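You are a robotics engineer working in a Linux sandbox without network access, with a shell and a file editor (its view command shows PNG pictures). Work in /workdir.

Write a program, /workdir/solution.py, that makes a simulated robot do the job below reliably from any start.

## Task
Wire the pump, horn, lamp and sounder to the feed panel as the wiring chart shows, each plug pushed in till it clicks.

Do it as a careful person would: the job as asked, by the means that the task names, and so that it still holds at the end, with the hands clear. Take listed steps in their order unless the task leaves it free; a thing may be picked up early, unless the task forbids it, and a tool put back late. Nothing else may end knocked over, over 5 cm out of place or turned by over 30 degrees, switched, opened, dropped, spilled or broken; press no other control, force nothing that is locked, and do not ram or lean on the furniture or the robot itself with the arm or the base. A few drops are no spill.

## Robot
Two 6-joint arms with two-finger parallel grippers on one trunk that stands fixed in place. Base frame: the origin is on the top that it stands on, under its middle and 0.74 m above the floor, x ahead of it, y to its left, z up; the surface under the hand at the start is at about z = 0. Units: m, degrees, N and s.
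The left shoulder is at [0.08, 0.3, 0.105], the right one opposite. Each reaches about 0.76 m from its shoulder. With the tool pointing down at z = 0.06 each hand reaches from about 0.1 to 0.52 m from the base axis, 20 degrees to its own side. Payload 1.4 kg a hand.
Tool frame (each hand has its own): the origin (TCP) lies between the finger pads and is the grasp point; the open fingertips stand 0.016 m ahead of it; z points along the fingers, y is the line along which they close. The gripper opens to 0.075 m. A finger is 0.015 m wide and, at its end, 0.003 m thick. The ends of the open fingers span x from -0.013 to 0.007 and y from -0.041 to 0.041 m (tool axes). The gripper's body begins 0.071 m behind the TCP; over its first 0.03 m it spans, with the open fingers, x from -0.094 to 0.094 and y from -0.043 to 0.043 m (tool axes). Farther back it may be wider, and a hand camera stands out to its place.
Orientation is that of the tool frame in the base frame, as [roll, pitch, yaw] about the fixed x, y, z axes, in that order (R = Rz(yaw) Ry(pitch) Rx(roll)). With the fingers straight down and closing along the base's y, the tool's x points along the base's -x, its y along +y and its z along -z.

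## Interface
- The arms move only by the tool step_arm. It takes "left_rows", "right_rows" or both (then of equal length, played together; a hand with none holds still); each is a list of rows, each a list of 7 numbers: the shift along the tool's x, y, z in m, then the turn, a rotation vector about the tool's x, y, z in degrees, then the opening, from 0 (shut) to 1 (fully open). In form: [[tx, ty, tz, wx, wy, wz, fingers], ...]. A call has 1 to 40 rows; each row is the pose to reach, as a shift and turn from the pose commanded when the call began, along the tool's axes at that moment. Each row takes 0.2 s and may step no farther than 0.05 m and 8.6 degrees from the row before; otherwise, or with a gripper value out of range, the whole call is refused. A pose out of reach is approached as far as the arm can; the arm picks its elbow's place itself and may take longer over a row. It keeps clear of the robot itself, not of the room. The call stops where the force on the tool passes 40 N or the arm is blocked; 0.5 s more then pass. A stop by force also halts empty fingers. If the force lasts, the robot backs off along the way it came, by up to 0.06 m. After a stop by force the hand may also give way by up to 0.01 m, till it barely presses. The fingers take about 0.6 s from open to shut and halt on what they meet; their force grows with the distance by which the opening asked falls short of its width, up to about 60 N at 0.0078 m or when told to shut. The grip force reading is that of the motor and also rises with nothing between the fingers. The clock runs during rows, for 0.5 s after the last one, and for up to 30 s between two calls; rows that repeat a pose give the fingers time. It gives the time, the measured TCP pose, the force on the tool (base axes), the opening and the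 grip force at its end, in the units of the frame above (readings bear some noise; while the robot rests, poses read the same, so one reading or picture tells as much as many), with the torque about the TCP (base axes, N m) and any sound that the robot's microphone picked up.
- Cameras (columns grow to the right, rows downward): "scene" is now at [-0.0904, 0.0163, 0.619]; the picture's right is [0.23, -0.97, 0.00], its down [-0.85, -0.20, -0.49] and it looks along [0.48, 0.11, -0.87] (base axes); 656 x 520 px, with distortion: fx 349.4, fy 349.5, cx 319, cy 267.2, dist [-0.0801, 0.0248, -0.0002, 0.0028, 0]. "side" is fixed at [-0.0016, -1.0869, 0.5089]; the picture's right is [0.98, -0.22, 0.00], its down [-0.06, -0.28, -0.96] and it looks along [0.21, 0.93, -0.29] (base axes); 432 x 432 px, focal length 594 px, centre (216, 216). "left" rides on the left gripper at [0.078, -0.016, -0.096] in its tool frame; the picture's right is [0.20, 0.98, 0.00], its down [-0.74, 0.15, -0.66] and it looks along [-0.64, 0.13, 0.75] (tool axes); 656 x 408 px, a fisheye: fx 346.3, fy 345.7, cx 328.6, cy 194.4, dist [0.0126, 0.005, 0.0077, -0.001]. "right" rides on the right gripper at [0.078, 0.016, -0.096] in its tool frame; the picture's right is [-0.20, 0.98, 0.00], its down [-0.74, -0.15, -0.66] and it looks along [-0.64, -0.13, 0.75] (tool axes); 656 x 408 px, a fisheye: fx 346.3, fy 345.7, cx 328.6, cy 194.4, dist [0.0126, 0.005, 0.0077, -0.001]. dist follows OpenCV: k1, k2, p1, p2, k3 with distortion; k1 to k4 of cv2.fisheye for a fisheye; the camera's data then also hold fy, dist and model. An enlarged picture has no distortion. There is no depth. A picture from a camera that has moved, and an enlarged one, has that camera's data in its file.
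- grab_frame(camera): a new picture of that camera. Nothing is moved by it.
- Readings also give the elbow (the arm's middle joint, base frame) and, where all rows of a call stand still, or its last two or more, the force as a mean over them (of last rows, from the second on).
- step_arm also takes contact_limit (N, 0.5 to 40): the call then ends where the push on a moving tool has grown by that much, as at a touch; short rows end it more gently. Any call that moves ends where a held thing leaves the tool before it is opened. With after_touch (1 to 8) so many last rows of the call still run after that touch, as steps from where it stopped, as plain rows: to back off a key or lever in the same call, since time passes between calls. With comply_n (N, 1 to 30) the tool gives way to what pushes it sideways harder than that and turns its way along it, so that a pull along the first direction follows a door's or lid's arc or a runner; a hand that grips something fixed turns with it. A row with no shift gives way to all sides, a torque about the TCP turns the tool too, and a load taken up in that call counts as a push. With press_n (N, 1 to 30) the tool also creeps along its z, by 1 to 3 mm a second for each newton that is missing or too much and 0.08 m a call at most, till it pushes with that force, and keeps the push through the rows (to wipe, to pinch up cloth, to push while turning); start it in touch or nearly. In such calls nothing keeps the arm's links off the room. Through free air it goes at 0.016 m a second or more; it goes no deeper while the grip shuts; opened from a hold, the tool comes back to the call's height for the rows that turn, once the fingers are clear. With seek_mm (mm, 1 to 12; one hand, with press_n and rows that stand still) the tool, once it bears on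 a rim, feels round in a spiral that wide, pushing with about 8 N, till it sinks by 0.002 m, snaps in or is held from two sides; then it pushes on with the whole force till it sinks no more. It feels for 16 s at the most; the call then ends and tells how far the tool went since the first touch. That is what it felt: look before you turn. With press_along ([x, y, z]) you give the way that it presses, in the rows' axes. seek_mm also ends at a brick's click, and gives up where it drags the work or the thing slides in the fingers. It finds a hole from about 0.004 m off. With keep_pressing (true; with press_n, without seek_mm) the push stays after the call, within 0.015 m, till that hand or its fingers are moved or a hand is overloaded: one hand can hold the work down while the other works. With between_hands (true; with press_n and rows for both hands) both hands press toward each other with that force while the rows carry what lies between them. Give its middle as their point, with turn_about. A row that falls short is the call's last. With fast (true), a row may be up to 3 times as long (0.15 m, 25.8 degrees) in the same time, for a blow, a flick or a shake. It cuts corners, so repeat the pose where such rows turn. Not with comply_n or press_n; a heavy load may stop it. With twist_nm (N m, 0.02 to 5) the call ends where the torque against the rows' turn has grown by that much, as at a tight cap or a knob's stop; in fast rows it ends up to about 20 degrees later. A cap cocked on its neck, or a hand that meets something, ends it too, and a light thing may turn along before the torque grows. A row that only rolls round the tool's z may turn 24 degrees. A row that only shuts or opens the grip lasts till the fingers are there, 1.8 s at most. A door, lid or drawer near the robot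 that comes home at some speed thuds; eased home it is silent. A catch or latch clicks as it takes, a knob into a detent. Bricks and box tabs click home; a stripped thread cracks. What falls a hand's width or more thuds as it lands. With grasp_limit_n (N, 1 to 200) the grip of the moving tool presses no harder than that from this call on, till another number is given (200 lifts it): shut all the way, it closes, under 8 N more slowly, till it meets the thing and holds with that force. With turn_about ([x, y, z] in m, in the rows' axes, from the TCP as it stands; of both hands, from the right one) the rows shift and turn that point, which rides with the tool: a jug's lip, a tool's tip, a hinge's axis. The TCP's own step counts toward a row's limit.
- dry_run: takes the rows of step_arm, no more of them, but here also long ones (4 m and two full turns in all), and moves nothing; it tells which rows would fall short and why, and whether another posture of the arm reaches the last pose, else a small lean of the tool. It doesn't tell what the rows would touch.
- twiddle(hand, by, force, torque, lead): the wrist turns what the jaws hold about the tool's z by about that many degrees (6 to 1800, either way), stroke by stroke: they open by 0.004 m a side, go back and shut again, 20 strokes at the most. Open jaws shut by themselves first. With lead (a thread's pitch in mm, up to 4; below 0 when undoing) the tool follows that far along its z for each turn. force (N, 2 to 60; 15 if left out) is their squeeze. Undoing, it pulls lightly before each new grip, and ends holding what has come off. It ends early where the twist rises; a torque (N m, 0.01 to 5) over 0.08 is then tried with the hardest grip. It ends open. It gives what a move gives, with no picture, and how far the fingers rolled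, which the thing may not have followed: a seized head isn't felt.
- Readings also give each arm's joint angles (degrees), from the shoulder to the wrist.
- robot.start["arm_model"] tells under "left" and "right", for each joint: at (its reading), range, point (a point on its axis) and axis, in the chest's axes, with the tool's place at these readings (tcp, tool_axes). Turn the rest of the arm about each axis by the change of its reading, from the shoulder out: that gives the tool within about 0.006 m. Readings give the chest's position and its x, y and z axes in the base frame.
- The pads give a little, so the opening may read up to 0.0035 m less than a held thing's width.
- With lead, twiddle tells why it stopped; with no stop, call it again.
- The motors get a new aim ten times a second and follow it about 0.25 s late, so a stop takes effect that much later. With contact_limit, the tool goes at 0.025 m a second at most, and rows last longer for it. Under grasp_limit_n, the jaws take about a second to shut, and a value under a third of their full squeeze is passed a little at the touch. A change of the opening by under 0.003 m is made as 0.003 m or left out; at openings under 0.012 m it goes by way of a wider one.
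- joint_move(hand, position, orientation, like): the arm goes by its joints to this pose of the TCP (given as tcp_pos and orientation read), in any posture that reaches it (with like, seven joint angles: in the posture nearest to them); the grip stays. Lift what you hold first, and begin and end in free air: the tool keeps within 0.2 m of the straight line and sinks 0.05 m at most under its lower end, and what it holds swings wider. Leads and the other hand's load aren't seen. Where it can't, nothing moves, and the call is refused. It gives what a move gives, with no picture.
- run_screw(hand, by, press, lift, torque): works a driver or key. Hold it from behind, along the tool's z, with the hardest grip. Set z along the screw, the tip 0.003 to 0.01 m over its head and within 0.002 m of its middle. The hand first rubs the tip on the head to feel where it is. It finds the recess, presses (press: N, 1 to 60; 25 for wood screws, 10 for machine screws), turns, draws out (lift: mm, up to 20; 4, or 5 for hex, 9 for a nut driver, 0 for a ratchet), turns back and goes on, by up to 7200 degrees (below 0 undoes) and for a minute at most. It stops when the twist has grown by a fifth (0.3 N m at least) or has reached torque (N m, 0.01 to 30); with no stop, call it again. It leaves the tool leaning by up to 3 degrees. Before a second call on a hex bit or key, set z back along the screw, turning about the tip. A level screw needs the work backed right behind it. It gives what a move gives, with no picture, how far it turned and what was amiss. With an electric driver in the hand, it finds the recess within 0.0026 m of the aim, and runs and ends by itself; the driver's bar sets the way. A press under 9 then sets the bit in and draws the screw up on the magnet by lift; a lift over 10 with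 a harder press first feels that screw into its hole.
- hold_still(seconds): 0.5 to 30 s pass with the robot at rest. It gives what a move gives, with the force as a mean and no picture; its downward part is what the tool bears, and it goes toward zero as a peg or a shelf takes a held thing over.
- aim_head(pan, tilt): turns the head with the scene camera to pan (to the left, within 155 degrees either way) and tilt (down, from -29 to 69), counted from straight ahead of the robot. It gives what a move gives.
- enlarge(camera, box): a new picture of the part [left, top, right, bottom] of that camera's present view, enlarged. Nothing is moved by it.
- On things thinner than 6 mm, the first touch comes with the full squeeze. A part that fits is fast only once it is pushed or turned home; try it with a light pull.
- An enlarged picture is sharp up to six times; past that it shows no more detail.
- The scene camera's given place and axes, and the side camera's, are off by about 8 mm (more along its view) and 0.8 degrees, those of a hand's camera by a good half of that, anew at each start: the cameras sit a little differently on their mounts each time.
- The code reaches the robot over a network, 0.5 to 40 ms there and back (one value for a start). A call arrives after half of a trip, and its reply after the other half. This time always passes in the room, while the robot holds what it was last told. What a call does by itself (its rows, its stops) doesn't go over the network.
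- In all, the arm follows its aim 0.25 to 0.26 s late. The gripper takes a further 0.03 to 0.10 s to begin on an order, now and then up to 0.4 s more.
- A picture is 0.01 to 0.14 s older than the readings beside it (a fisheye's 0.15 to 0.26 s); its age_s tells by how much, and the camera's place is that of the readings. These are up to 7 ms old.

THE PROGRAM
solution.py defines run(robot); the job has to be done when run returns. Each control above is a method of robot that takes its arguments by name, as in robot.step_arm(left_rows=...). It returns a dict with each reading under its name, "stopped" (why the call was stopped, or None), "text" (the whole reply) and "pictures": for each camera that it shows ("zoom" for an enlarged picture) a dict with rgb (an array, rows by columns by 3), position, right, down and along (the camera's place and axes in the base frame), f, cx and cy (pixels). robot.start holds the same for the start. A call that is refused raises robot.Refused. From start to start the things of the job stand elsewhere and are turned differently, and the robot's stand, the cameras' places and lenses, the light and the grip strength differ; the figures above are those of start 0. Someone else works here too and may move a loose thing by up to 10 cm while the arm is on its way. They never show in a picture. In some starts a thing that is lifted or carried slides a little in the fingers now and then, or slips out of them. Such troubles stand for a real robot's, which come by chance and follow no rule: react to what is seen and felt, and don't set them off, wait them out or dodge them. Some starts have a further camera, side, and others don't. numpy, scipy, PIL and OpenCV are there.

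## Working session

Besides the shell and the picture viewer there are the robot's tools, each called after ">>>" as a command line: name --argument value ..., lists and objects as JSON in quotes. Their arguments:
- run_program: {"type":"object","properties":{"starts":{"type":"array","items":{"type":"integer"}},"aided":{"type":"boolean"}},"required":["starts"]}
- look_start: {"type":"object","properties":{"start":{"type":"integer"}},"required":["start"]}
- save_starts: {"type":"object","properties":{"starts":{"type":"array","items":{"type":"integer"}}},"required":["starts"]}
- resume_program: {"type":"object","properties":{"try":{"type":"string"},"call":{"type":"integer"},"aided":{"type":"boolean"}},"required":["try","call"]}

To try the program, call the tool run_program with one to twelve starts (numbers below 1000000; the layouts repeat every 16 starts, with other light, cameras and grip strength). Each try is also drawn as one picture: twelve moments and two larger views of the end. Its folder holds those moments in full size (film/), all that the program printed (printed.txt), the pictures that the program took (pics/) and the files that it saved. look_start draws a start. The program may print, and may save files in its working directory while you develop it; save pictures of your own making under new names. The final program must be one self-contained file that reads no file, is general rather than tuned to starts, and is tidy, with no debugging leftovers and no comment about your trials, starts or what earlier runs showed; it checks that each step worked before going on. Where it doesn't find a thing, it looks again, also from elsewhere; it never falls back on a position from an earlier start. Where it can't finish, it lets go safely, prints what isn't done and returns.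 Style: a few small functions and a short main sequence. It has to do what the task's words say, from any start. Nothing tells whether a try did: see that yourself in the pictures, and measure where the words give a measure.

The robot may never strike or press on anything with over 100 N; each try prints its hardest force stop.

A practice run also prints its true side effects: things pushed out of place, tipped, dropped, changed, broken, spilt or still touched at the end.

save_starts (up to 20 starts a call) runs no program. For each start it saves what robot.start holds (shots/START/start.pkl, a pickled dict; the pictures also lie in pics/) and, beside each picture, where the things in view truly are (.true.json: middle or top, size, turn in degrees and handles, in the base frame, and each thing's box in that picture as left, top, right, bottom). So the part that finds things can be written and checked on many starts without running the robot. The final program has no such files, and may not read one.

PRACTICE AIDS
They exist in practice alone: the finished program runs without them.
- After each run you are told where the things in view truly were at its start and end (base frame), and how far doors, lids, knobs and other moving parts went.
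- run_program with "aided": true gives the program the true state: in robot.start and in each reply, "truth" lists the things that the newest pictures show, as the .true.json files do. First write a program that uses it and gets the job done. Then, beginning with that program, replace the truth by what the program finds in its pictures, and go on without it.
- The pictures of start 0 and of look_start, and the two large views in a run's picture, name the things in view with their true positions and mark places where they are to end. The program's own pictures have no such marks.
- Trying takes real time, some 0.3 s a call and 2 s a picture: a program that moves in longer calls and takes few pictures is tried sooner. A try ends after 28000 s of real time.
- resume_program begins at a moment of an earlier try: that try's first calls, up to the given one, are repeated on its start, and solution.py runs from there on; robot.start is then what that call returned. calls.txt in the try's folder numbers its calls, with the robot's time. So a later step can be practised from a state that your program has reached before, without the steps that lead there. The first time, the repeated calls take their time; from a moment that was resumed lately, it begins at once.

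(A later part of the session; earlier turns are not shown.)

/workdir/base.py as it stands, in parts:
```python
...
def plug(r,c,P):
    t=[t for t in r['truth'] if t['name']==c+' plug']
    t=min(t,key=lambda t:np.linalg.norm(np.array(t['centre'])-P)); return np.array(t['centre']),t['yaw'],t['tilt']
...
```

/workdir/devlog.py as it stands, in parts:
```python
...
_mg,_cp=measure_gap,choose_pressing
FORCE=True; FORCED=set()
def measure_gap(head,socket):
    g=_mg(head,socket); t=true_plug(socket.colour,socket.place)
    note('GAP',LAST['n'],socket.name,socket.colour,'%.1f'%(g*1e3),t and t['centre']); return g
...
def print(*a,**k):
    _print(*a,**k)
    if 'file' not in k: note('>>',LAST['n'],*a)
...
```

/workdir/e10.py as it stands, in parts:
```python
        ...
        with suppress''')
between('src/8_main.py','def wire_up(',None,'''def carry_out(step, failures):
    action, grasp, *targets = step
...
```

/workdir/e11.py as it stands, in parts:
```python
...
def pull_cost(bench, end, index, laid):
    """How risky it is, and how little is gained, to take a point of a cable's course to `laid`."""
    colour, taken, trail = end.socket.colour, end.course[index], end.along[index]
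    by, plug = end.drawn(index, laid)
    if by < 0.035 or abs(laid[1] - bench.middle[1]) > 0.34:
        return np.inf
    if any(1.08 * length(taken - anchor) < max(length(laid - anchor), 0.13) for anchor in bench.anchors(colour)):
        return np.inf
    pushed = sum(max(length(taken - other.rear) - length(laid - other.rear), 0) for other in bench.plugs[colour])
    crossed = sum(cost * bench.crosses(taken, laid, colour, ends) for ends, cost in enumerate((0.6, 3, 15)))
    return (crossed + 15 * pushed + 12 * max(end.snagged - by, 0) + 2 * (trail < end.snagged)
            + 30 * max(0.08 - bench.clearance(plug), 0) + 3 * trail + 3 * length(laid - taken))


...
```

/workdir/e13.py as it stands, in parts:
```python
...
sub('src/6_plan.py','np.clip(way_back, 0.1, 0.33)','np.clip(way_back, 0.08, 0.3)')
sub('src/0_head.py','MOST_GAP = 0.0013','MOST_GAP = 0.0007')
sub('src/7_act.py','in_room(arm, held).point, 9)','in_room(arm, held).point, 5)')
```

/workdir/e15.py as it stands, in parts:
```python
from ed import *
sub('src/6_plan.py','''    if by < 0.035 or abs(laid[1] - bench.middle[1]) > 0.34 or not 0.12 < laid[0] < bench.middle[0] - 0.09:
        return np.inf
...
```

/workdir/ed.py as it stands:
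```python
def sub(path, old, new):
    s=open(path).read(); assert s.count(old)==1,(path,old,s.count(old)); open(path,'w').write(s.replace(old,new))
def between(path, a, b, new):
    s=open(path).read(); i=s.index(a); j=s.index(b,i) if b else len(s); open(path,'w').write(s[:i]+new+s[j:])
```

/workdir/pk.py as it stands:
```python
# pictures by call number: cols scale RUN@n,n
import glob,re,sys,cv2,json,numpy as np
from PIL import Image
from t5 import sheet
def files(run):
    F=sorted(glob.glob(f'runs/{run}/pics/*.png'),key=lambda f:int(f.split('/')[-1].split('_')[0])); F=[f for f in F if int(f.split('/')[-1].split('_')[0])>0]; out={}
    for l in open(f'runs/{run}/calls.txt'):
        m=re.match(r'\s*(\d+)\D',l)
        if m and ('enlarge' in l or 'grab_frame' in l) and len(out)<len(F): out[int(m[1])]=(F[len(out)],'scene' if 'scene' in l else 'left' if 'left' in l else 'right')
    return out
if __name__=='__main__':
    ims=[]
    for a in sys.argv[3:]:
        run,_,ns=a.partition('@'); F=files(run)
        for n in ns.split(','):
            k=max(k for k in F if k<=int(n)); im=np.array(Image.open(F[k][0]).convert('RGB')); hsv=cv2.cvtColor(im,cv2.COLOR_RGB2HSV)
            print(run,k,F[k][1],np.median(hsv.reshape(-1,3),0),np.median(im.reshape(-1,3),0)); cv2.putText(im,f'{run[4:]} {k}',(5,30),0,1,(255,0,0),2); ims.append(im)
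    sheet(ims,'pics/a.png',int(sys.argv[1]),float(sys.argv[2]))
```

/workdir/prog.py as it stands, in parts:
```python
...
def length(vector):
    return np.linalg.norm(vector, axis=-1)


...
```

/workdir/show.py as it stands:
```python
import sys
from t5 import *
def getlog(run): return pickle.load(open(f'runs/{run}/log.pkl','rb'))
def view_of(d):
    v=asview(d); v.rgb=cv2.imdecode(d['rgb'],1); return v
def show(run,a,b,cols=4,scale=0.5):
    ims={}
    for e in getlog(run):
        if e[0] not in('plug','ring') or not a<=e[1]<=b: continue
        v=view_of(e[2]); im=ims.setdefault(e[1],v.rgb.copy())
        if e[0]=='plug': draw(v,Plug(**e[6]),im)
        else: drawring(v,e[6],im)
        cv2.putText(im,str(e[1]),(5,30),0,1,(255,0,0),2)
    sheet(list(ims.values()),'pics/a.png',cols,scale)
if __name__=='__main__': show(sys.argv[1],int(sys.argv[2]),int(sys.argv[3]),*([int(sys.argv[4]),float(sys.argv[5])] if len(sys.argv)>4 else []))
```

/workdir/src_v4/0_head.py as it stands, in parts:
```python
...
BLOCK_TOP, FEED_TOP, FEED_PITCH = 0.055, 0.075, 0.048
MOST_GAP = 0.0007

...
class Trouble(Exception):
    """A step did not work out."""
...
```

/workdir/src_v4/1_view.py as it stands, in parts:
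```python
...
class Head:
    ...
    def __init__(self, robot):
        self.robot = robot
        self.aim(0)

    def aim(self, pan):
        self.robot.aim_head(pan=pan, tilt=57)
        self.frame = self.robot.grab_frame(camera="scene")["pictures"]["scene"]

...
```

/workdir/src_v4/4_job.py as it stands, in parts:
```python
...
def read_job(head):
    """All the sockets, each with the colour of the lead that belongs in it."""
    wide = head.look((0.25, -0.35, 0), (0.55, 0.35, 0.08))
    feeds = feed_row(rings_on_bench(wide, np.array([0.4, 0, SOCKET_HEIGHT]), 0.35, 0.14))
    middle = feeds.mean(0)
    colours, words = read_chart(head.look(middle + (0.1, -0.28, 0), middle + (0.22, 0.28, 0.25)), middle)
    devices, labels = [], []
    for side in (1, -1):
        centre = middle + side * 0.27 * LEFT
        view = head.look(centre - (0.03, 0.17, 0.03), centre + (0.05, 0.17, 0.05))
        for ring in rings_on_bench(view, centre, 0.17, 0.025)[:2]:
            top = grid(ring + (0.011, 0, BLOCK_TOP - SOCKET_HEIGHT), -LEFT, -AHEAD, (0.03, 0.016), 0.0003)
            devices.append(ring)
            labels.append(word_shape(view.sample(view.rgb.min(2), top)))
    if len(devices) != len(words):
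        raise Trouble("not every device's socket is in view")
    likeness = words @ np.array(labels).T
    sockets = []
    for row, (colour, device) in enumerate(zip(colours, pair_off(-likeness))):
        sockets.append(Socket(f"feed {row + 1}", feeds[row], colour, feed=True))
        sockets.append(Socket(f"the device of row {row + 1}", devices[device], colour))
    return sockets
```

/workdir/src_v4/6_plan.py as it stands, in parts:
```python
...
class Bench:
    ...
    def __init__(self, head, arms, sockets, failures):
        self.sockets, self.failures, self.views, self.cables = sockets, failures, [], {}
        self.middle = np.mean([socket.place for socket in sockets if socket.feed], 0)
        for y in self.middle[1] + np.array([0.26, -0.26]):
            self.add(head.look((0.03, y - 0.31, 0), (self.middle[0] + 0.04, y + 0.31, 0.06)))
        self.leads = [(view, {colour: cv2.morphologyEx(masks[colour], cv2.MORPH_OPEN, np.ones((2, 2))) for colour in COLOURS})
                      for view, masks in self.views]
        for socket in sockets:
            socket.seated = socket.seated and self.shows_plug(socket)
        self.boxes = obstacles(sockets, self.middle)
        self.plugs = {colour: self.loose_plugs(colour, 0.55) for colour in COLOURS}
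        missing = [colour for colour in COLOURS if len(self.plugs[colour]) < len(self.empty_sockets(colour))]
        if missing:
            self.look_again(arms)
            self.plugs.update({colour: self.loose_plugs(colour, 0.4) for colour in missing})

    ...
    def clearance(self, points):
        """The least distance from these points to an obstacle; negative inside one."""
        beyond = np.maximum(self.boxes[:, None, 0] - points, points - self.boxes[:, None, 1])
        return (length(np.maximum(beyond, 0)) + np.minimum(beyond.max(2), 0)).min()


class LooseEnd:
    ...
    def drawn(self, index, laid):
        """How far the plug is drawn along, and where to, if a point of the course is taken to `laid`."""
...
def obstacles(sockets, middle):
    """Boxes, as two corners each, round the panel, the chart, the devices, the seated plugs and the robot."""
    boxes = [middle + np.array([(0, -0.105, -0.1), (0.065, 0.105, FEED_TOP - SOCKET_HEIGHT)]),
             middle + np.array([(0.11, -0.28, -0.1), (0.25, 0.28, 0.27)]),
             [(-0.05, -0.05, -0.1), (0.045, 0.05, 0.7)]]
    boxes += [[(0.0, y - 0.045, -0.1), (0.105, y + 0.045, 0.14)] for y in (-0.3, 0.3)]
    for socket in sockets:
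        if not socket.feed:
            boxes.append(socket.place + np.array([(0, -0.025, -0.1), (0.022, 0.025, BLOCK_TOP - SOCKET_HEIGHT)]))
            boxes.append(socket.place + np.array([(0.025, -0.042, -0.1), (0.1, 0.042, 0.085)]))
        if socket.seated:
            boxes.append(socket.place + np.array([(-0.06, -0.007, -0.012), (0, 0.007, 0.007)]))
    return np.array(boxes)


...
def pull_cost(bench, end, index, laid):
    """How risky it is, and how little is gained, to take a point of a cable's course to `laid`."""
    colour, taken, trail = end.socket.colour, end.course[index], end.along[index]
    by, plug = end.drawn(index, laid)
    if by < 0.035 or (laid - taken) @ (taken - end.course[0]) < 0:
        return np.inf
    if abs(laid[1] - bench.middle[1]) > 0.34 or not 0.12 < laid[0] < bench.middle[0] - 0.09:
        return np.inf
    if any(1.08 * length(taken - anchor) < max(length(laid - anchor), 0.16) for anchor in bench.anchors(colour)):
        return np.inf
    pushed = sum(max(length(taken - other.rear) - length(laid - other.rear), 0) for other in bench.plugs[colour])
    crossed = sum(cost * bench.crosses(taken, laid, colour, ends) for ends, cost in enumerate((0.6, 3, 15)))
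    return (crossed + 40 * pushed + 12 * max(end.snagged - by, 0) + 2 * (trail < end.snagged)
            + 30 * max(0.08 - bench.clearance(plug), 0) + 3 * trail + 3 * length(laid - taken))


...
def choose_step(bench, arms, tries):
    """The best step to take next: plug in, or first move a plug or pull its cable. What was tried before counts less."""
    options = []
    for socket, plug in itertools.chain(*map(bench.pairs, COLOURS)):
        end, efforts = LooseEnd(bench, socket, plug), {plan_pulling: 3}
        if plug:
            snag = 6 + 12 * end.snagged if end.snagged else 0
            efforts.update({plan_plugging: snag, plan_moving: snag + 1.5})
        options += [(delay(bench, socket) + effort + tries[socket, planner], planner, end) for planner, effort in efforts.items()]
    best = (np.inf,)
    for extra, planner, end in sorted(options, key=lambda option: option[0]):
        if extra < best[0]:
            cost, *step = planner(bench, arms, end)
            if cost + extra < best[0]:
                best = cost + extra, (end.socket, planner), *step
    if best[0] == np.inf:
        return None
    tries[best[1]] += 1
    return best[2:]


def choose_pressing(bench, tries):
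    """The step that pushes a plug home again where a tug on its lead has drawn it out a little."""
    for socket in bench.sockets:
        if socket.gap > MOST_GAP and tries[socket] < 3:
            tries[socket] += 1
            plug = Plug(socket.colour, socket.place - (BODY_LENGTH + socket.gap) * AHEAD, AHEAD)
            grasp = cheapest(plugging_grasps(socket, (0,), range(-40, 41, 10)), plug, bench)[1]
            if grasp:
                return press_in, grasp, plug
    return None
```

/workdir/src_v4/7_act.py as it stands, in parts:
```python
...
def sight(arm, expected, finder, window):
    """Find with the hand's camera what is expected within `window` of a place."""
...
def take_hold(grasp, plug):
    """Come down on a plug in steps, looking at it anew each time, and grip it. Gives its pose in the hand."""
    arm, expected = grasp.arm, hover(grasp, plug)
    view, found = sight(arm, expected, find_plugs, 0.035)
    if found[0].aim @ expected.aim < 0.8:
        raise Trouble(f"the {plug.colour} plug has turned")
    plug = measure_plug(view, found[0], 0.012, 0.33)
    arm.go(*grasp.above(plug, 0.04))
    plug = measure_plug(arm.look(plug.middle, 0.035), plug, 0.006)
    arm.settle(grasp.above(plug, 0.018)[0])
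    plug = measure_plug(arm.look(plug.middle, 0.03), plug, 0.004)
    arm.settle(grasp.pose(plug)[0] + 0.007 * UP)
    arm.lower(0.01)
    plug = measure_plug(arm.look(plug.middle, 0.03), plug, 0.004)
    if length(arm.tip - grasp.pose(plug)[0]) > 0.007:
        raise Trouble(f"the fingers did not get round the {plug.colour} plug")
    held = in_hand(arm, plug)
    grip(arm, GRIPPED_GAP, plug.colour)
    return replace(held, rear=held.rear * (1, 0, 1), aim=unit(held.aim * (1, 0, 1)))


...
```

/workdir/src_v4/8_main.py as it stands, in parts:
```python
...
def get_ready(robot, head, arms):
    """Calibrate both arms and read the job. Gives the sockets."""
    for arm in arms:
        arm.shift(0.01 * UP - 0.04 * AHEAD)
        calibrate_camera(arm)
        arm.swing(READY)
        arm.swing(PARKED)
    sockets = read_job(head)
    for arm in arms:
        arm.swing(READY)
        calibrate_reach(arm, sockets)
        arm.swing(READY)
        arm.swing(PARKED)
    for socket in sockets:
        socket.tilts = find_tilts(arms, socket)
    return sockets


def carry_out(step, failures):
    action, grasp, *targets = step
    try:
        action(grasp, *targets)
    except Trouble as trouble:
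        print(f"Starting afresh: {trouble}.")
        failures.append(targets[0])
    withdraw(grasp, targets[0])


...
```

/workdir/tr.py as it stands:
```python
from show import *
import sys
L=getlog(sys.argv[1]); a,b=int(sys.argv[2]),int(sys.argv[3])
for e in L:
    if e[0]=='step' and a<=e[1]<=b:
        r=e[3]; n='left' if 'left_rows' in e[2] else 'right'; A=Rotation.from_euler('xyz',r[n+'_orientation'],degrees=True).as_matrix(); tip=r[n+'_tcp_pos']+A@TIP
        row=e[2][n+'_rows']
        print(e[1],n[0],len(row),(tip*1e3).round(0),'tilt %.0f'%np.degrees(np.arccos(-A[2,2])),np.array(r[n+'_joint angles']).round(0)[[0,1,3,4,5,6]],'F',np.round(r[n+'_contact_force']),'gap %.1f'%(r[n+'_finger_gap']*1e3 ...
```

View /workdir/pics/a.png

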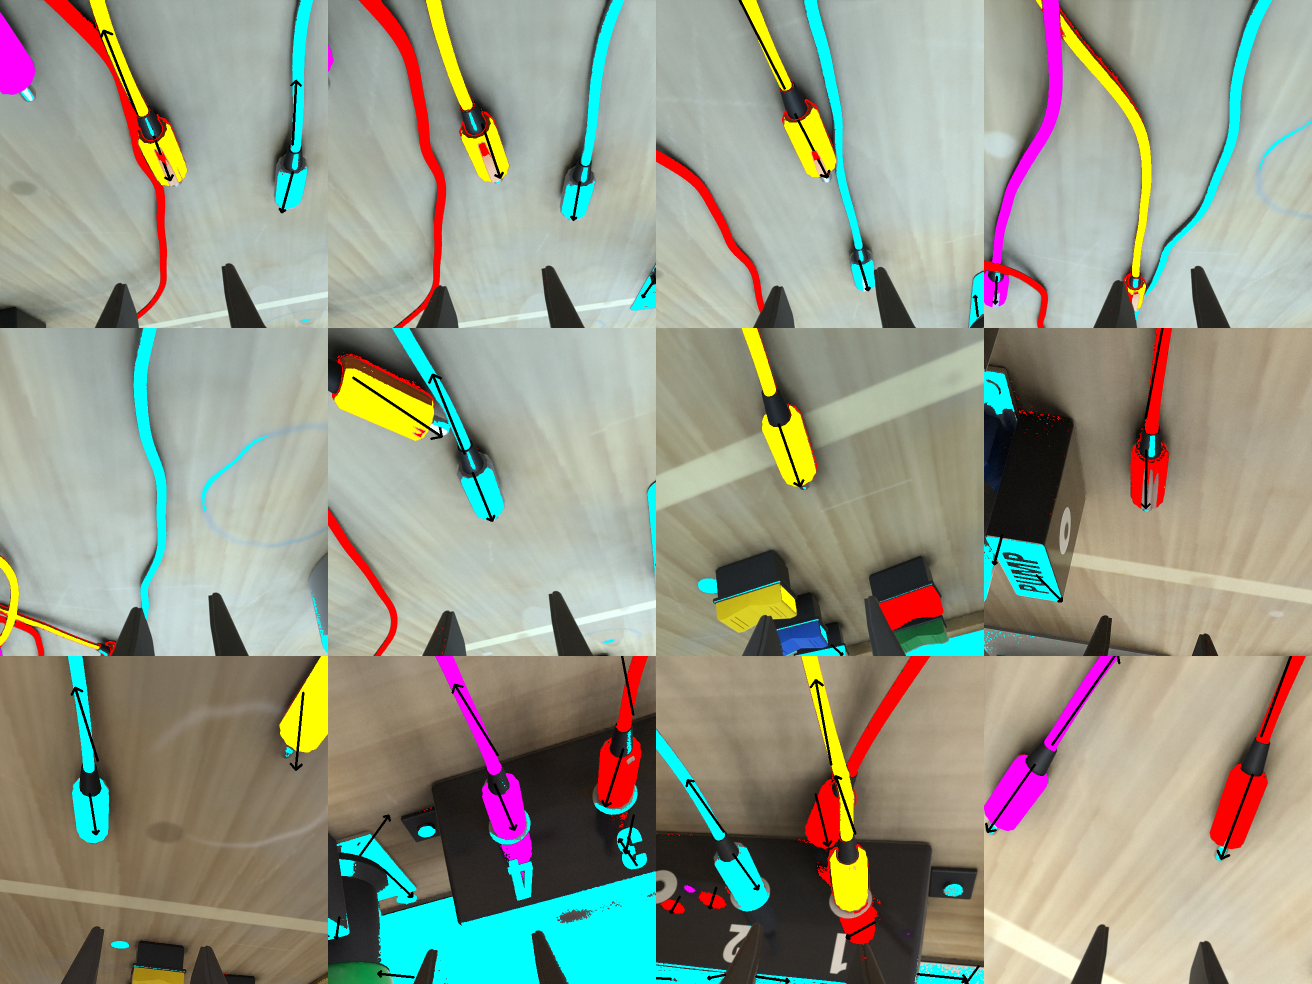

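```bash
cd /workdir && sed -n '/^DO 266/,/^DO 346/p' runs/028_start33/dev.txt | cut -c1-150 | tail -9; python3 tr.py 028_start33 310 324; sed -n '/^DO 577/,/^DO 690/p' runs/028_start38/dev.txt | cut -c1-150 | tail -22;  python3 tr.py 028_start38 616 626; python3 tr.py 028_start38 644 654
```

```text
  ring 295 0.07 moved [14.4 -2.2 -9.7] at [ 375.2 -199.8   31.1]
  skew 298 [-0.4 -0.4 -0.1]
  ring 299 0.65 moved [14.4 -5.3 -6.5] at [ 375.1 -229.8   40.7]
  ring 304 0.20 moved [ 1.1 -3.2  2.9] at [ 376.2 -233.    43.7]
  ring 307 0.19 moved [ 0.3 -1.5 -0.4] at [ 376.5 -234.5   43.3]
   # 320 ['heard: snap'] None
   # 321 [] stopped in row 3 (right hand): the force on the tool passed its limit at 40 N (the readings are from after the stop); the commanded pose i
  PUSH 312 8 True
DO 346 plug_in brown left (0.0055, 0, 35, 0) [319.5 -34.7   7.4] -67 -> feed 3 3s dry-0 T974
310 r 2 [ 338. -233.   37.] tilt 39 [ 16. -21. 144.  18.  97.  13.] F [-4.  1. -1.] gap 12.6
311 r 2 [ 340. -232.   38.] tilt 39 [ 16. -20. 144.  18.  97.  13.] F [-4.  1. -2.] gap 12.6
312 r 2 [ 343. -233.   38.] tilt 39 [ 15. -20. 143.  18.  96.  13.] F [-7. -0. -0.] gap 12.6
313 r 3 [ 343. -234.   38.] tilt 39 [ 15. -20. 143.  18.  96.  13.] F [-11.  -1.   7.] gap 12.6
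314 r 3 [ 344. -234.   39.] tilt 39 [ 15. -19. 143.  18.  96.  12.] F [-18.  -2.   6.] gap 12.6
315 r 3 [ 345. -234.   39.] tilt 39 [ 15. -19. 143.  18.  96.  12.] F [-21.  -4.  14.] gap 12.6
316 r 3 [ 346. -234.   39.] tilt 39 [ 15. -19. 142.  18.  96.  12.] F [-29.  -1.   9.] gap 12.6
317 r 3 [ 347. -234.   40.] tilt 39 [ 15. -19. 142.  18.  97.  12.] F [-25.  -4.  11.] gap 12.6
318 r 3 [ 348. -235.   39.] tilt 39 [ 15. -19. 142.  18.  97.  12.] F [-33.  -2.  12.] gap 12.6
319 r 3 [ 348. -236.   40.] tilt 39 [ 14. -19. 142.  18.  95.  10.] F [-26.   1.  14.] gap 12.6
320 r 3 [ 355. -235.   40.] tilt 43 [ 15. -20. 144.  13.  97.  10.] F [-15.  -2.   6.] gap 12.6
321 r 3 [ 352. -234.   36.] tilt 41 [ 16. -18. 144.  15.  98.  12.] F [-0.  3.  2.] gap 12.6
322 r 1 [ 353. -234.   37.] tilt 41 [ 16. -18. 144.  14.  98.  12.] F [-1.  1.  2.] gap 25.6
323 r 1 [ 353. -234.   37.] tilt 41 [ 16. -18. 144.  14.  98.  12.] F [-1.  2.  1.] gap 25.6
324 r 8 [ 325. -235.  102.] tilt 42 [ 18. -30. 135.  34.  99.  12.] F [ 1. -2. -4.] gap 25.6
  fit 600 orange 0.50 moved [-0.6  1.   0.7] hd -1.5 pitch -20.6 | est-true [ 2.3 -2.6  1.3] 18 -22
  skew 604 [ 0.5 -2.5 -0.2]
  ring 605 0.60 moved [10.5  0.4 -5.4] at [386.2  89.4  38.4]
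  ring 610 0.14 moved [-0.  -1.8 -0.4] at [386.2  87.6  38. ]
  ring 613 0.14 moved [ 0.8  2.1 -1.1] at [387.   89.7  36.9]
   # 624 [] stopped in row 3 (left hand): the arm was blocked; the commanded pose is now the measured one
  PUSH 618 5 False
  fit 629 orange 0.49 moved [ 0.  -0.  -0.2] hd 0.0 pitch -16.3 | est-true [ 1.4 -4.3  0.9] -110 -20
  skew 633 [-0.2  0.6  0.5]
  ring 634 0.59 moved [-2.3 -0.   1.3] at [384.7  89.7  36.7]
  ring 639 0.15 moved [-0.8 -0.7  1.4] at [383.9  89.   38.1]
  ring 642 0.14 moved [-0.5 -0.1 -0.9] at [383.4  88.9  37.2]
   # 652 [] stopped in row 3 (left hand): the force on the tool passed its limit at 41 N (the readings are from after the stop); the commanded pose is
  PUSH 647 4 False
  fit 657 orange 0.50 moved [ 0.1 -0.1 -0.1] hd 0.1 pitch -17.4 | est-true [ 1.7 -4.7  0.4] -113 -21
  skew 661 [0.  3.4 0.1]
  ring 662 0.65 moved [-4.2 -0.1  2.8] at [379.3  89.7  36.1]
  ring 667 0.17 moved [-0.5 -1.9  1.7] at [378.7  87.8  37.7]
  ring 670 0.17 moved [-0.4  0.3 -0.5] at [378.3  88.2  37.3]
   # 679 ['heard: snap'] None
  PUSH 675 5 True
DO 690 plug_in purple right (0.0055, 0, 35, 0) [133.9  86.8   7.4] 98 -> feed 4 7s dry-0 T1798
616 l 2 [350.  88.  32.] tilt 30 [ 41.   8. 115.  34. 109.  38.] F [-8.  3.  3.] gap 12.5
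617 l 2 [350.  89.  32.] tilt 28 [ 40.   8. 114.  35. 108.  37.] F [-11.   2.   9.] gap 12.5
618 l 2 [351.  90.  32.] tilt 26 [ 39.  10. 112.  37. 106.  36.] F [-16.   2.  14.] gap 12.5
619 l 3 [352.  90.  32.] tilt 26 [ 39.  10. 112.  37. 106.  36.] F [-18.   3.  11.] gap 12.5
620 l 3 [353.  90.  33.] tilt 26 [ 39.  10. 111.  38. 106.  36.] F [-22.   3.  11.] gap 12.5
621 l 3 [354.  91.  33.] tilt 26 [ 39.  10. 111.  38. 106.  35.] F [-19.  -4.  17.] gap 12.5
622 l 3 [355.  91.  33.] tilt 26 [ 39.  10. 111.  38. 106.  35.] F [-21.  -4.  18.] gap 12.5
623 l 3 [356.  91.  33.] tilt 27 [ 39.  10. 111.  37. 106.  35.] F [-35.   4.  15.] gap 12.5
624 l 3 [351.  90.  33.] tilt 26 [ 39.  10. 111.  38. 105.  34.] F [-4. -1.  2.] gap 12.5
625 l 5 [330.  91.  32.] tilt 26 [ 42.   7. 115.  38. 107.  37.] F [ 5. -3. -0.] gap 12.5
644 l 2 [346.  89.  31.] tilt 31 [ 42.   6. 117.  32. 110.  38.] F [-4.  2. -1.] gap 12.5
645 l 2 [349.  87.  32.] tilt 31 [ 41.   7. 116.  33. 109.  37.] F [-8.  4.  2.] gap 12.5
646 l 2 [349.  88.  32.] tilt 30 [ 41.   7. 116.  33. 109.  37.] F [-9.  3.  7.] gap 12.5
647 l 2 [350.  89.  32.] tilt 29 [ 40.   8. 115.  34. 108.  36.] F [-12.   1.  11.] gap 12.5
648 l 3 [351.  89.  32.] tilt 29 [ 40.   8. 114.  35. 108.  36.] F [-14.   5.  10.] gap 12.5
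649 l 3 [355.  89.  33.] tilt 30 [ 40.   8. 114.  34. 108.  36.] F [-15.   4.   8.] gap 12.5
650 l 3 [359.  90.  33.] tilt 30 [ 40.   9. 114.  34. 109.  35.] F [-27.   3.  10.] gap 12.5
651 l 3 [360.  90.  33.] tilt 30 [ 40.   9. 113.  34. 109.  36.] F [-36.   4.  10.] gap 12.5
652 l 3 [356.  88.  34.] tilt 29 [ 40.   9. 113.  35. 108.  36.] F [-4. -3.  2.] gap 12.5
653 l 5 [339.  90.  34.] tilt 30 [ 42.   6. 117.  34. 110.  38.] F [ 5. -3. -0.] gap 12.5
```

```bash
cd /workdir && sed -n '/^DO 191/,/^DO 269/p' runs/028_start34/dev.txt | cut -c1-170; python3 tr.py 028_start34 196 214;  sed -n '/^DO 758/,/^DO 800/p' runs/028_start40/dev.txt | cut -c1-170; python3 tr.py 028_start40 761 778; python3 pk.py 4 0.5 028_start34@195,198,201,207 028_start40@762,765,768 028_start33@590
```

```text
DO 191 move_plug purple left (0.004, 0, 25, 0) [ 241.7 -121.3    7.4] -105 -> [ 294.9 -108.1    7.4] -5 11s dry-0 T501
  fit 195 purple 0.55 moved [-1.4 -1.9 -3.5] hd -99.0 pitch 3.2 | est-true [ -9.2 -16.1   4.3] -103 0
  fit 198 purple 0.55 moved [-2.2  5.2  0.1] hd -98.8 pitch 3.0 | est-true [-11.4 -11.    4.3] -103 0
  fit 200 purple 0.56 moved [3.1 0.7 0. ] hd -98.8 pitch 3.5 | est-true [ -8.3 -10.2   4.5] -103 0
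  fit 208 purple 0.56 moved [-2.1  1.6 -0.5] hd -98.8 pitch 3.3 | est-true [-10.3  -8.6   3.9] -103 0
   # 209 ['heard: thud'] stopped in row 1 (left hand): the force on the tool passed its limit at 40 N (the readings are from after the stop); the commanded pose is now th
>> 209 Starting afresh: the left arm was stopped: stopped in row 1 (left hand): the force on the tool passed its limit at 40 N (the readings are from after the stop); the
DO 269 move_plug purple left (0.011, 0, 40, 0) [ 140.  -133.1    7.4] -150 -> [ 314.8 -188.2    7.4] -10 27s dry-0 T668
197 l 7 [ 230. -124.   46.] tilt 26 [ 66.  30.  81.  47.  75. -32.] F [-0.  1.  2.] gap 26.2
199 l 3 [ 231. -121.   23.] tilt 26 [ 65.  31.  85.  43.  75. -32.] F [-0. -1.  2.] gap 26.2
201 l 2 [ 233. -126.   12.] tilt 26 [ 65.  33.  85.  41.  75. -32.] F [-4.  6. -0.] gap 26.2
202 l 2 [ 234. -128.   14.] tilt 26 [ 65.  33.  84.  41.  75. -32.] F [-2.  7. -1.] gap 26.2
203 l 2 [ 234. -128.   14.] tilt 26 [ 66.  33.  84.  41.  76. -32.] F [-1.  0.  1.] gap 26.2
204 l 2 [ 233. -127.   12.] tilt 26 [ 66.  33.  85.  41.  76. -32.] F [ 1. -1.  1.] gap 26.2
205 l 2 [ 234. -127.   10.] tilt 26 [ 65.  33.  85.  41.  76. -32.] F [0. 1. 3.] gap 26.2
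206 l 2 [ 234. -127.    8.] tilt 26 [ 65.  33.  85.  40.  76. -32.] F [0. 1. 3.] gap 26.2
207 l 2 [ 233. -127.    6.] tilt 26 [ 66.  33.  86.  40.  76. -32.] F [ 1. -0.  6.] gap 26.2
209 l 1 [ 234. -130.    7.] tilt 26 [ 66.  33.  86.  40.  76. -32.] F [ 4. -7.  0.] gap 2.5
210 l 7 [ 237. -110.   70.] tilt 26 [ 64.  27.  80.  52.  75. -32.] F [ 0. -1. -4.] gap 2.5
212 l 6 [ 258. -122.   48.] tilt 25 [ 62.  34.  74.  53.  73. -40.] F [-3.  6. -1.] gap 2.5
213 l 3 [ 256. -119.   37.] tilt 25 [ 62.  34.  77.  51.  73. -40.] F [-2.  0.  2.] gap 2.5
214 l 2 [ 257. -120.   35.] tilt 25 [ 62.  34.  77.  50.  73. -40.] F [-0.  1.  2.] gap 2.5
DO 758 plug_in brown left (0.0055, 20, 35, -8) [298.5  83.9   7.4] -30 -> feed 3 11s dry-27 T2300
  fit 762 brown 0.42 moved [ 4.8 -1.4 -2.6] hd -25.7 pitch 3.3 | est-true [ -1.4 -21.4   7.7] -24 0
  fit 765 brown 0.51 moved [-2.1  5.1  0.3] hd -25.2 pitch 2.7 | est-true [ -3.4 -16.2   7.8] -24 0
  fit 769 brown 0.28 moved [-1.5  0.3 -1.6] hd -25.8 pitch 5.6 | est-true [ -4.  -11.1   4. ] -34 17
   # 770 ['heard: pop'] None
   # 772 [] stopped in row 2 (left hand): the force on the tool passed its limit at 41 N (the readings are from after the stop); the commanded pose is now the measured on
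>> 772 Starting afresh: the left arm was stopped: stopped in row 2 (left hand): the force on the tool passed its limit at 41 N (the readings are from after the stop); the
   # 774 [] stopped in row 2 (left hand): the force on the tool passed its limit at 40 N (the readings are from after the stop); the commanded pose is now the measured on
  NOT SHOWN feed 1 orange
DO 800 plug_in orange left (0.0055, 0, 35, 0) [256.1  52.8   7.4] -22 -> feed 1 11s dry-27 T2448
761 l 17 [243.  77. 100.] tilt 34 [ 56. -17. 124.  44. 108.  42.] F [-1.  2. -2.] gap 25.7
764 l 7 [279.  66.  49.] tilt 36 [ 52.  -9. 131.  28. 109.  43.] F [-2. -0.  2.] gap 25.7
766 l 3 [280.  69.  30.] tilt 36 [ 51.  -8. 134.  22. 108.  43.] F [-10.   1.  18.] gap 25.5
767 l 2 [281.  70.  25.] tilt 35 [ 50.  -8. 135.  22. 107.  43.] F [-9. -1. 13.] gap 25.5
768 l 2 [281.  70.  25.] tilt 35 [ 50.  -7. 135.  22. 107.  42.] F [-11.   2.  10.] gap 25.5
770 l 2 [282.  73.  16.] tilt 33 [ 49.  -6. 135.  21. 106.  41.] F [-17.   3.  25.] gap 25.5
771 l 2 [282.  73.  15.] tilt 32 [ 48.  -4. 133.  22. 105.  41.] F [-22.   7.  29.] gap 25.6
772 l 2 [281.  71.  19.] tilt 31 [ 48.  -4. 132.  24. 104.  41.] F [-7.  2. 16.] gap 25.6
773 l 1 [281.  71.  19.] tilt 31 [ 48.  -4. 132.  24. 104.  41.] F [-8.  3. 17.] gap 25.6
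774 l 9 [280.  74.  20.] tilt 31 [ 48.  -5. 132.  25. 104.  41.] F [ 1. -1.  1.] gap 25.7
776 l 18 [239. 300. 187.] tilt 36 [ -0. -40. 116.  69.  90.   0.] F [-0. -0. -3.] gap 25.7
777 l 29 [-12. 725. 201.] tilt 34 [-100.   16.   69.   61.   90.   -0.] F [ 1. -7. -6.] gap 25.7
028_start34 195 right [ 18.  69. 138.] [138. 124. 103.]
028_start34 198 right [ 18.  64. 125.] [122. 107.  92.]
028_start34 200 right [ 18.  64. 110.] [102.  84.  78.]
028_start34 200 right [ 18.  64. 110.] [102.  84.  78.]
028_start40 762 right [ 18.  60. 117.] [117. 102.  78.]
028_start40 765 right [18. 66. 94.] [94. 73. 48.]
028_start40 765 right [18. 66. 94.] [94. 73. 48.]
028_start33 582 right [ 26.  33. 157.] [153. 152. 140.]
```

View /workdir/pics/a.png

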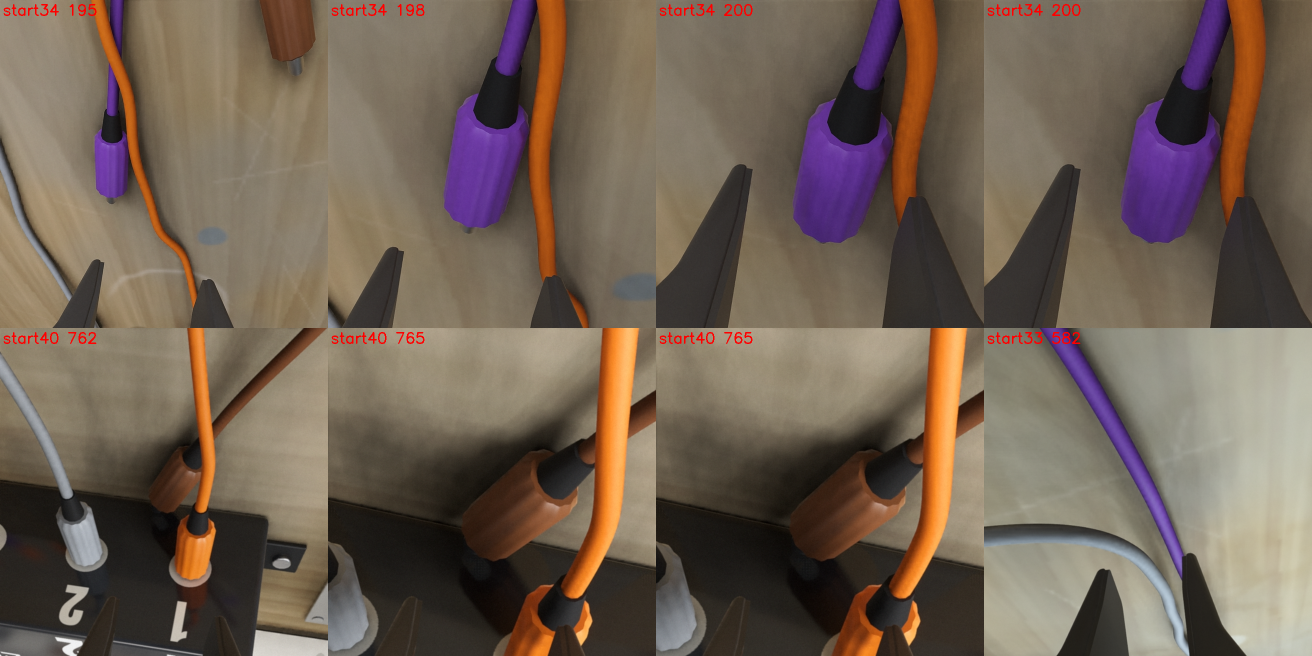

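```bash
cd /workdir && cat > e17.py <<'EOF'
from ed import *
sub('src/6_plan.py','[(-0.06, -0.007, -0.012), (0, 0.007, 0.007)]','[(-0.065, -0.009, -0.1), (0, 0.009, 0.007)]')
sub('src/6_plan.py','effort + tries[socket, planner]','effort + tries[socket, planner] / 2')
sub('src/6_plan.py','tries[socket] < 3','tries[socket] < 2')
sub('src/0_head.py','MOST_GAP = 0.0007','MOST_GAP = 0.0015')
sub('src/7_act.py','''    view, found = sight(arm, expected, find_plugs, 0.035)
    if found[0].aim @ expected.aim < 0.8:
        raise Trouble(f"the {plug.colour} plug has turned")
''','''    view, found = sight(arm, expected, find_plugs, 0.05)
    found = [other for other in found if other.aim @ expected.aim > 0.8]
    if not found:
        raise Trouble(f"the {plug.colour} plug has turned")
''')
sub('src/8_main.py','''            for socket in sockets:
                socket.gap = measure_gap(head, socket)
''','''            gaps = np.array([measure_gap(head, socket) for socket in sockets])
            for socket, gap in zip(sockets, gaps - np.median(gaps)):
                socket.gap = gap
''')
sub('src/8_main.py','''    except Trouble as trouble:
        print(f"Starting''','''    except (Trouble, grasp.arm.robot.Refused) as trouble:
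        print(f"Starting''')
sub('src/8_main.py','sockets = read_job(head)','sockets = read_job_from_somewhere(head)')
sub('src/4_job.py','''    return sockets
''','''    return sockets


def read_job_from_somewhere(head):
    for pan in (0, 8, -8, 16, -16):
        head.aim(pan)
        with suppress(Trouble):
            return read_job(head)
    raise Trouble("the chart, the labels and the sockets cannot all be read")
''')
sub('src/1_view.py','''        self.robot = robot
        self.aim(0)
''','''        self.robot, self.frame = robot, None
''')
EOF
python3 e17.py; ./mk.sh devlog.py; python3 rp.py 3 0.55 028_start40@469,535,588,651,726,758,941,994 028_start34@191,943,1014,1084 028_start33@572,730 028_start43@540
```

```text
(no output)
```

View /workdir/pics/a.png

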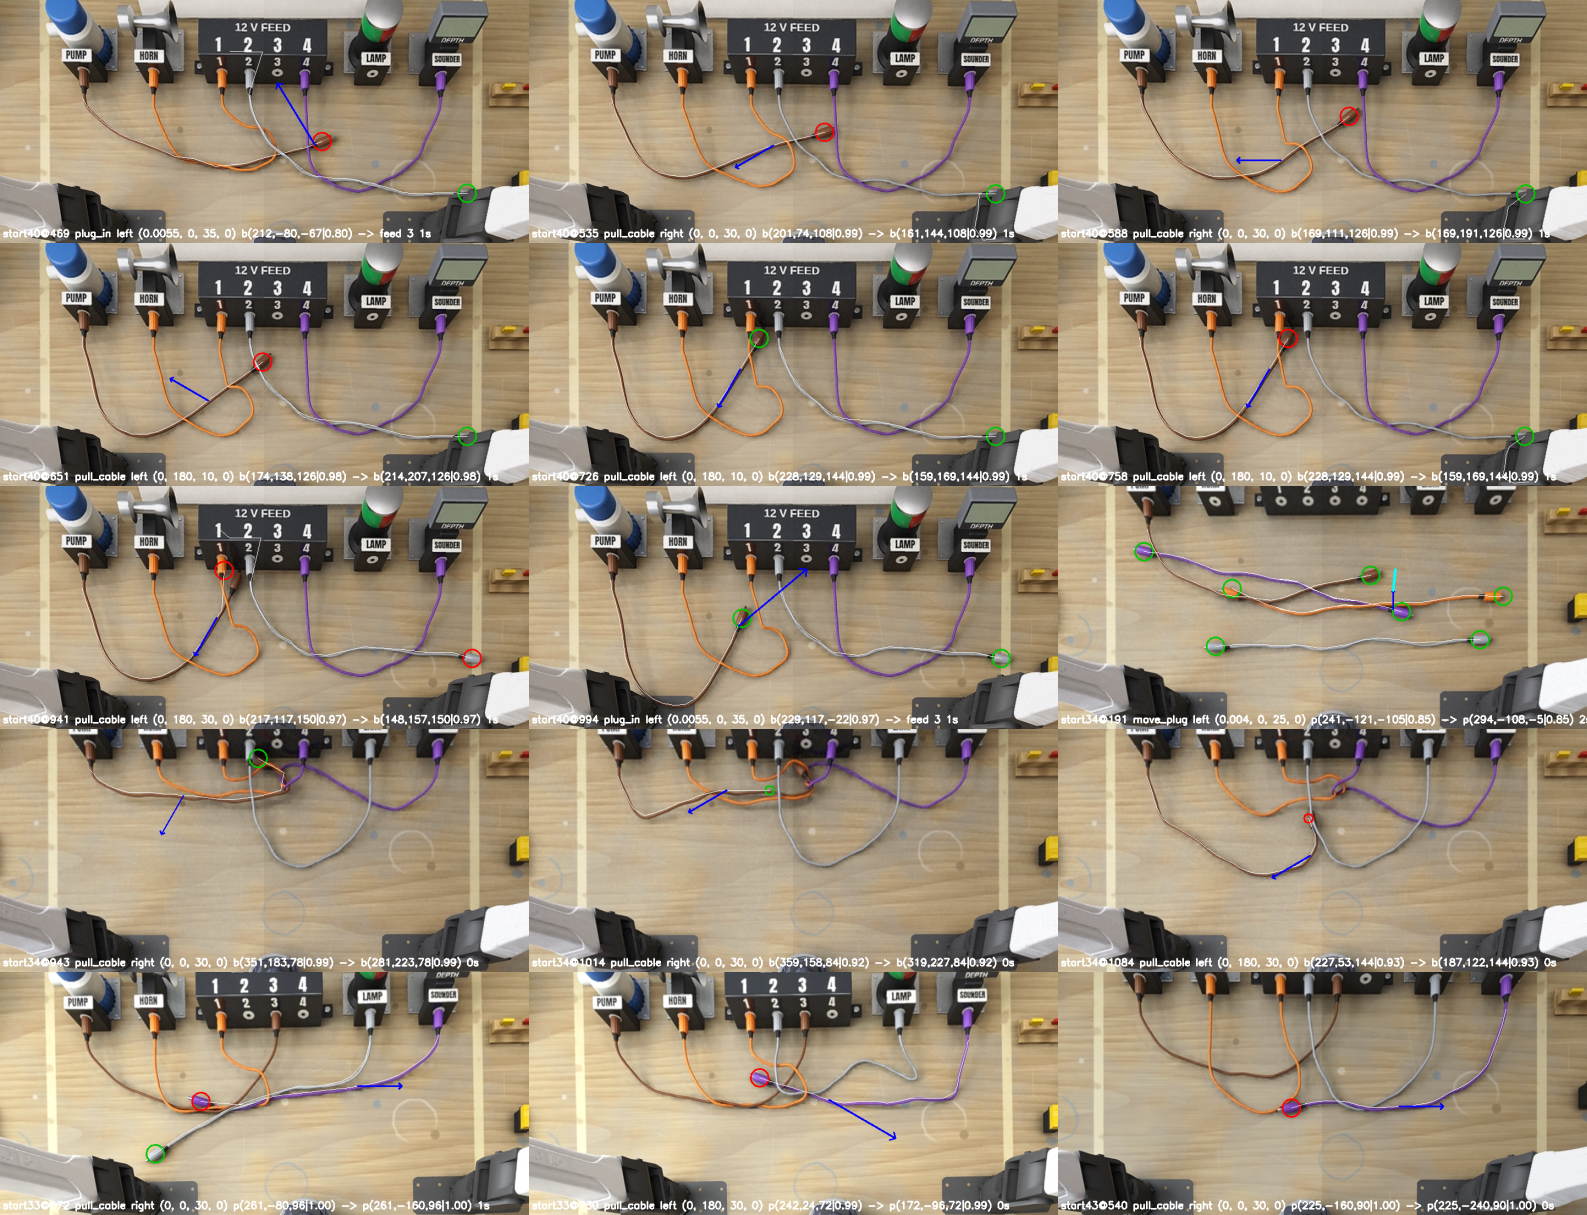

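```bash
cd /workdir && cat > e18.py <<'EOF'
from ed import *
sub('src/6_plan.py','''    by, plug = end.drawn(index, laid)
''','''    by, trailing = end.drawn(index, laid)
''')
sub('src/6_plan.py','''    return (crossed + 15''' if False else '''    return (crossed + 40 * pushed + 12 * max(end.snagged - by, 0) + 2 * (trail < end.snagged)
            + 30 * max(0.08 - bench.clearance(plug), 0) + 3 * trail + 3 * length(laid - taken))
''','''    room = bench.clearance(np.array([trailing, end.course[0] + laid - taken]))
    return (crossed + 40 * pushed + 12 * max(end.snagged - by, 0) + 2 * (trail < end.snagged)
            + 30 * max(0.08 - room, 0) + 3 * trail + 3 * length(laid - taken))
''')
sub('devlog.py','FORCE=True','FORCE=False')
EOF
python3 e18.py; ./mk.sh devlog.py; python3 rb.py 028_start40@588 028_start40@651 028_start34@943 028_start41@341 028_start44@700 && python3 -c "import solution"
```

```text
028_start40@588 6 ['g(117,-344,-90|1.00)', 'b(258,-24,-52|0.95)'] pull_cable right (0, 0, 30, 0) b(169,111,126|0.99) -> b(169,191,126|0.99) 1s
028_start40@651 6 ['g(118,-344,-90|1.00)', 'b(253,27,-52|0.82)'] pull_cable left (0, 180, 10, 0) b(174,138,126|0.98) -> b(214,207,126|0.98) 1s
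028_start34@943 6 ['b(416,33,-22|0.40)'] pull_cable right (0, 0, 30, 0) b(351,183,78|0.99) -> b(281,223,78|0.99) 0s
028_start41@341 2 ['o(177,43,90|1.00)', 'o(258,-442,-97|1.00)', 'g(173,148,82|0.99)', 'g(139,-352,-90|0.75)', 'p(263,33,82|0.69)'] plug_in right (0.0055, 0, 35, 0) o(177,43,90|1.00) -> the device of row 1 1s
028_start44@700 2 ['p(211,-59,67|0.91)'] plug_in right (0.0055, 0, 35, 0) p(211,-59,67|0.91) -> feed 4 0s
```

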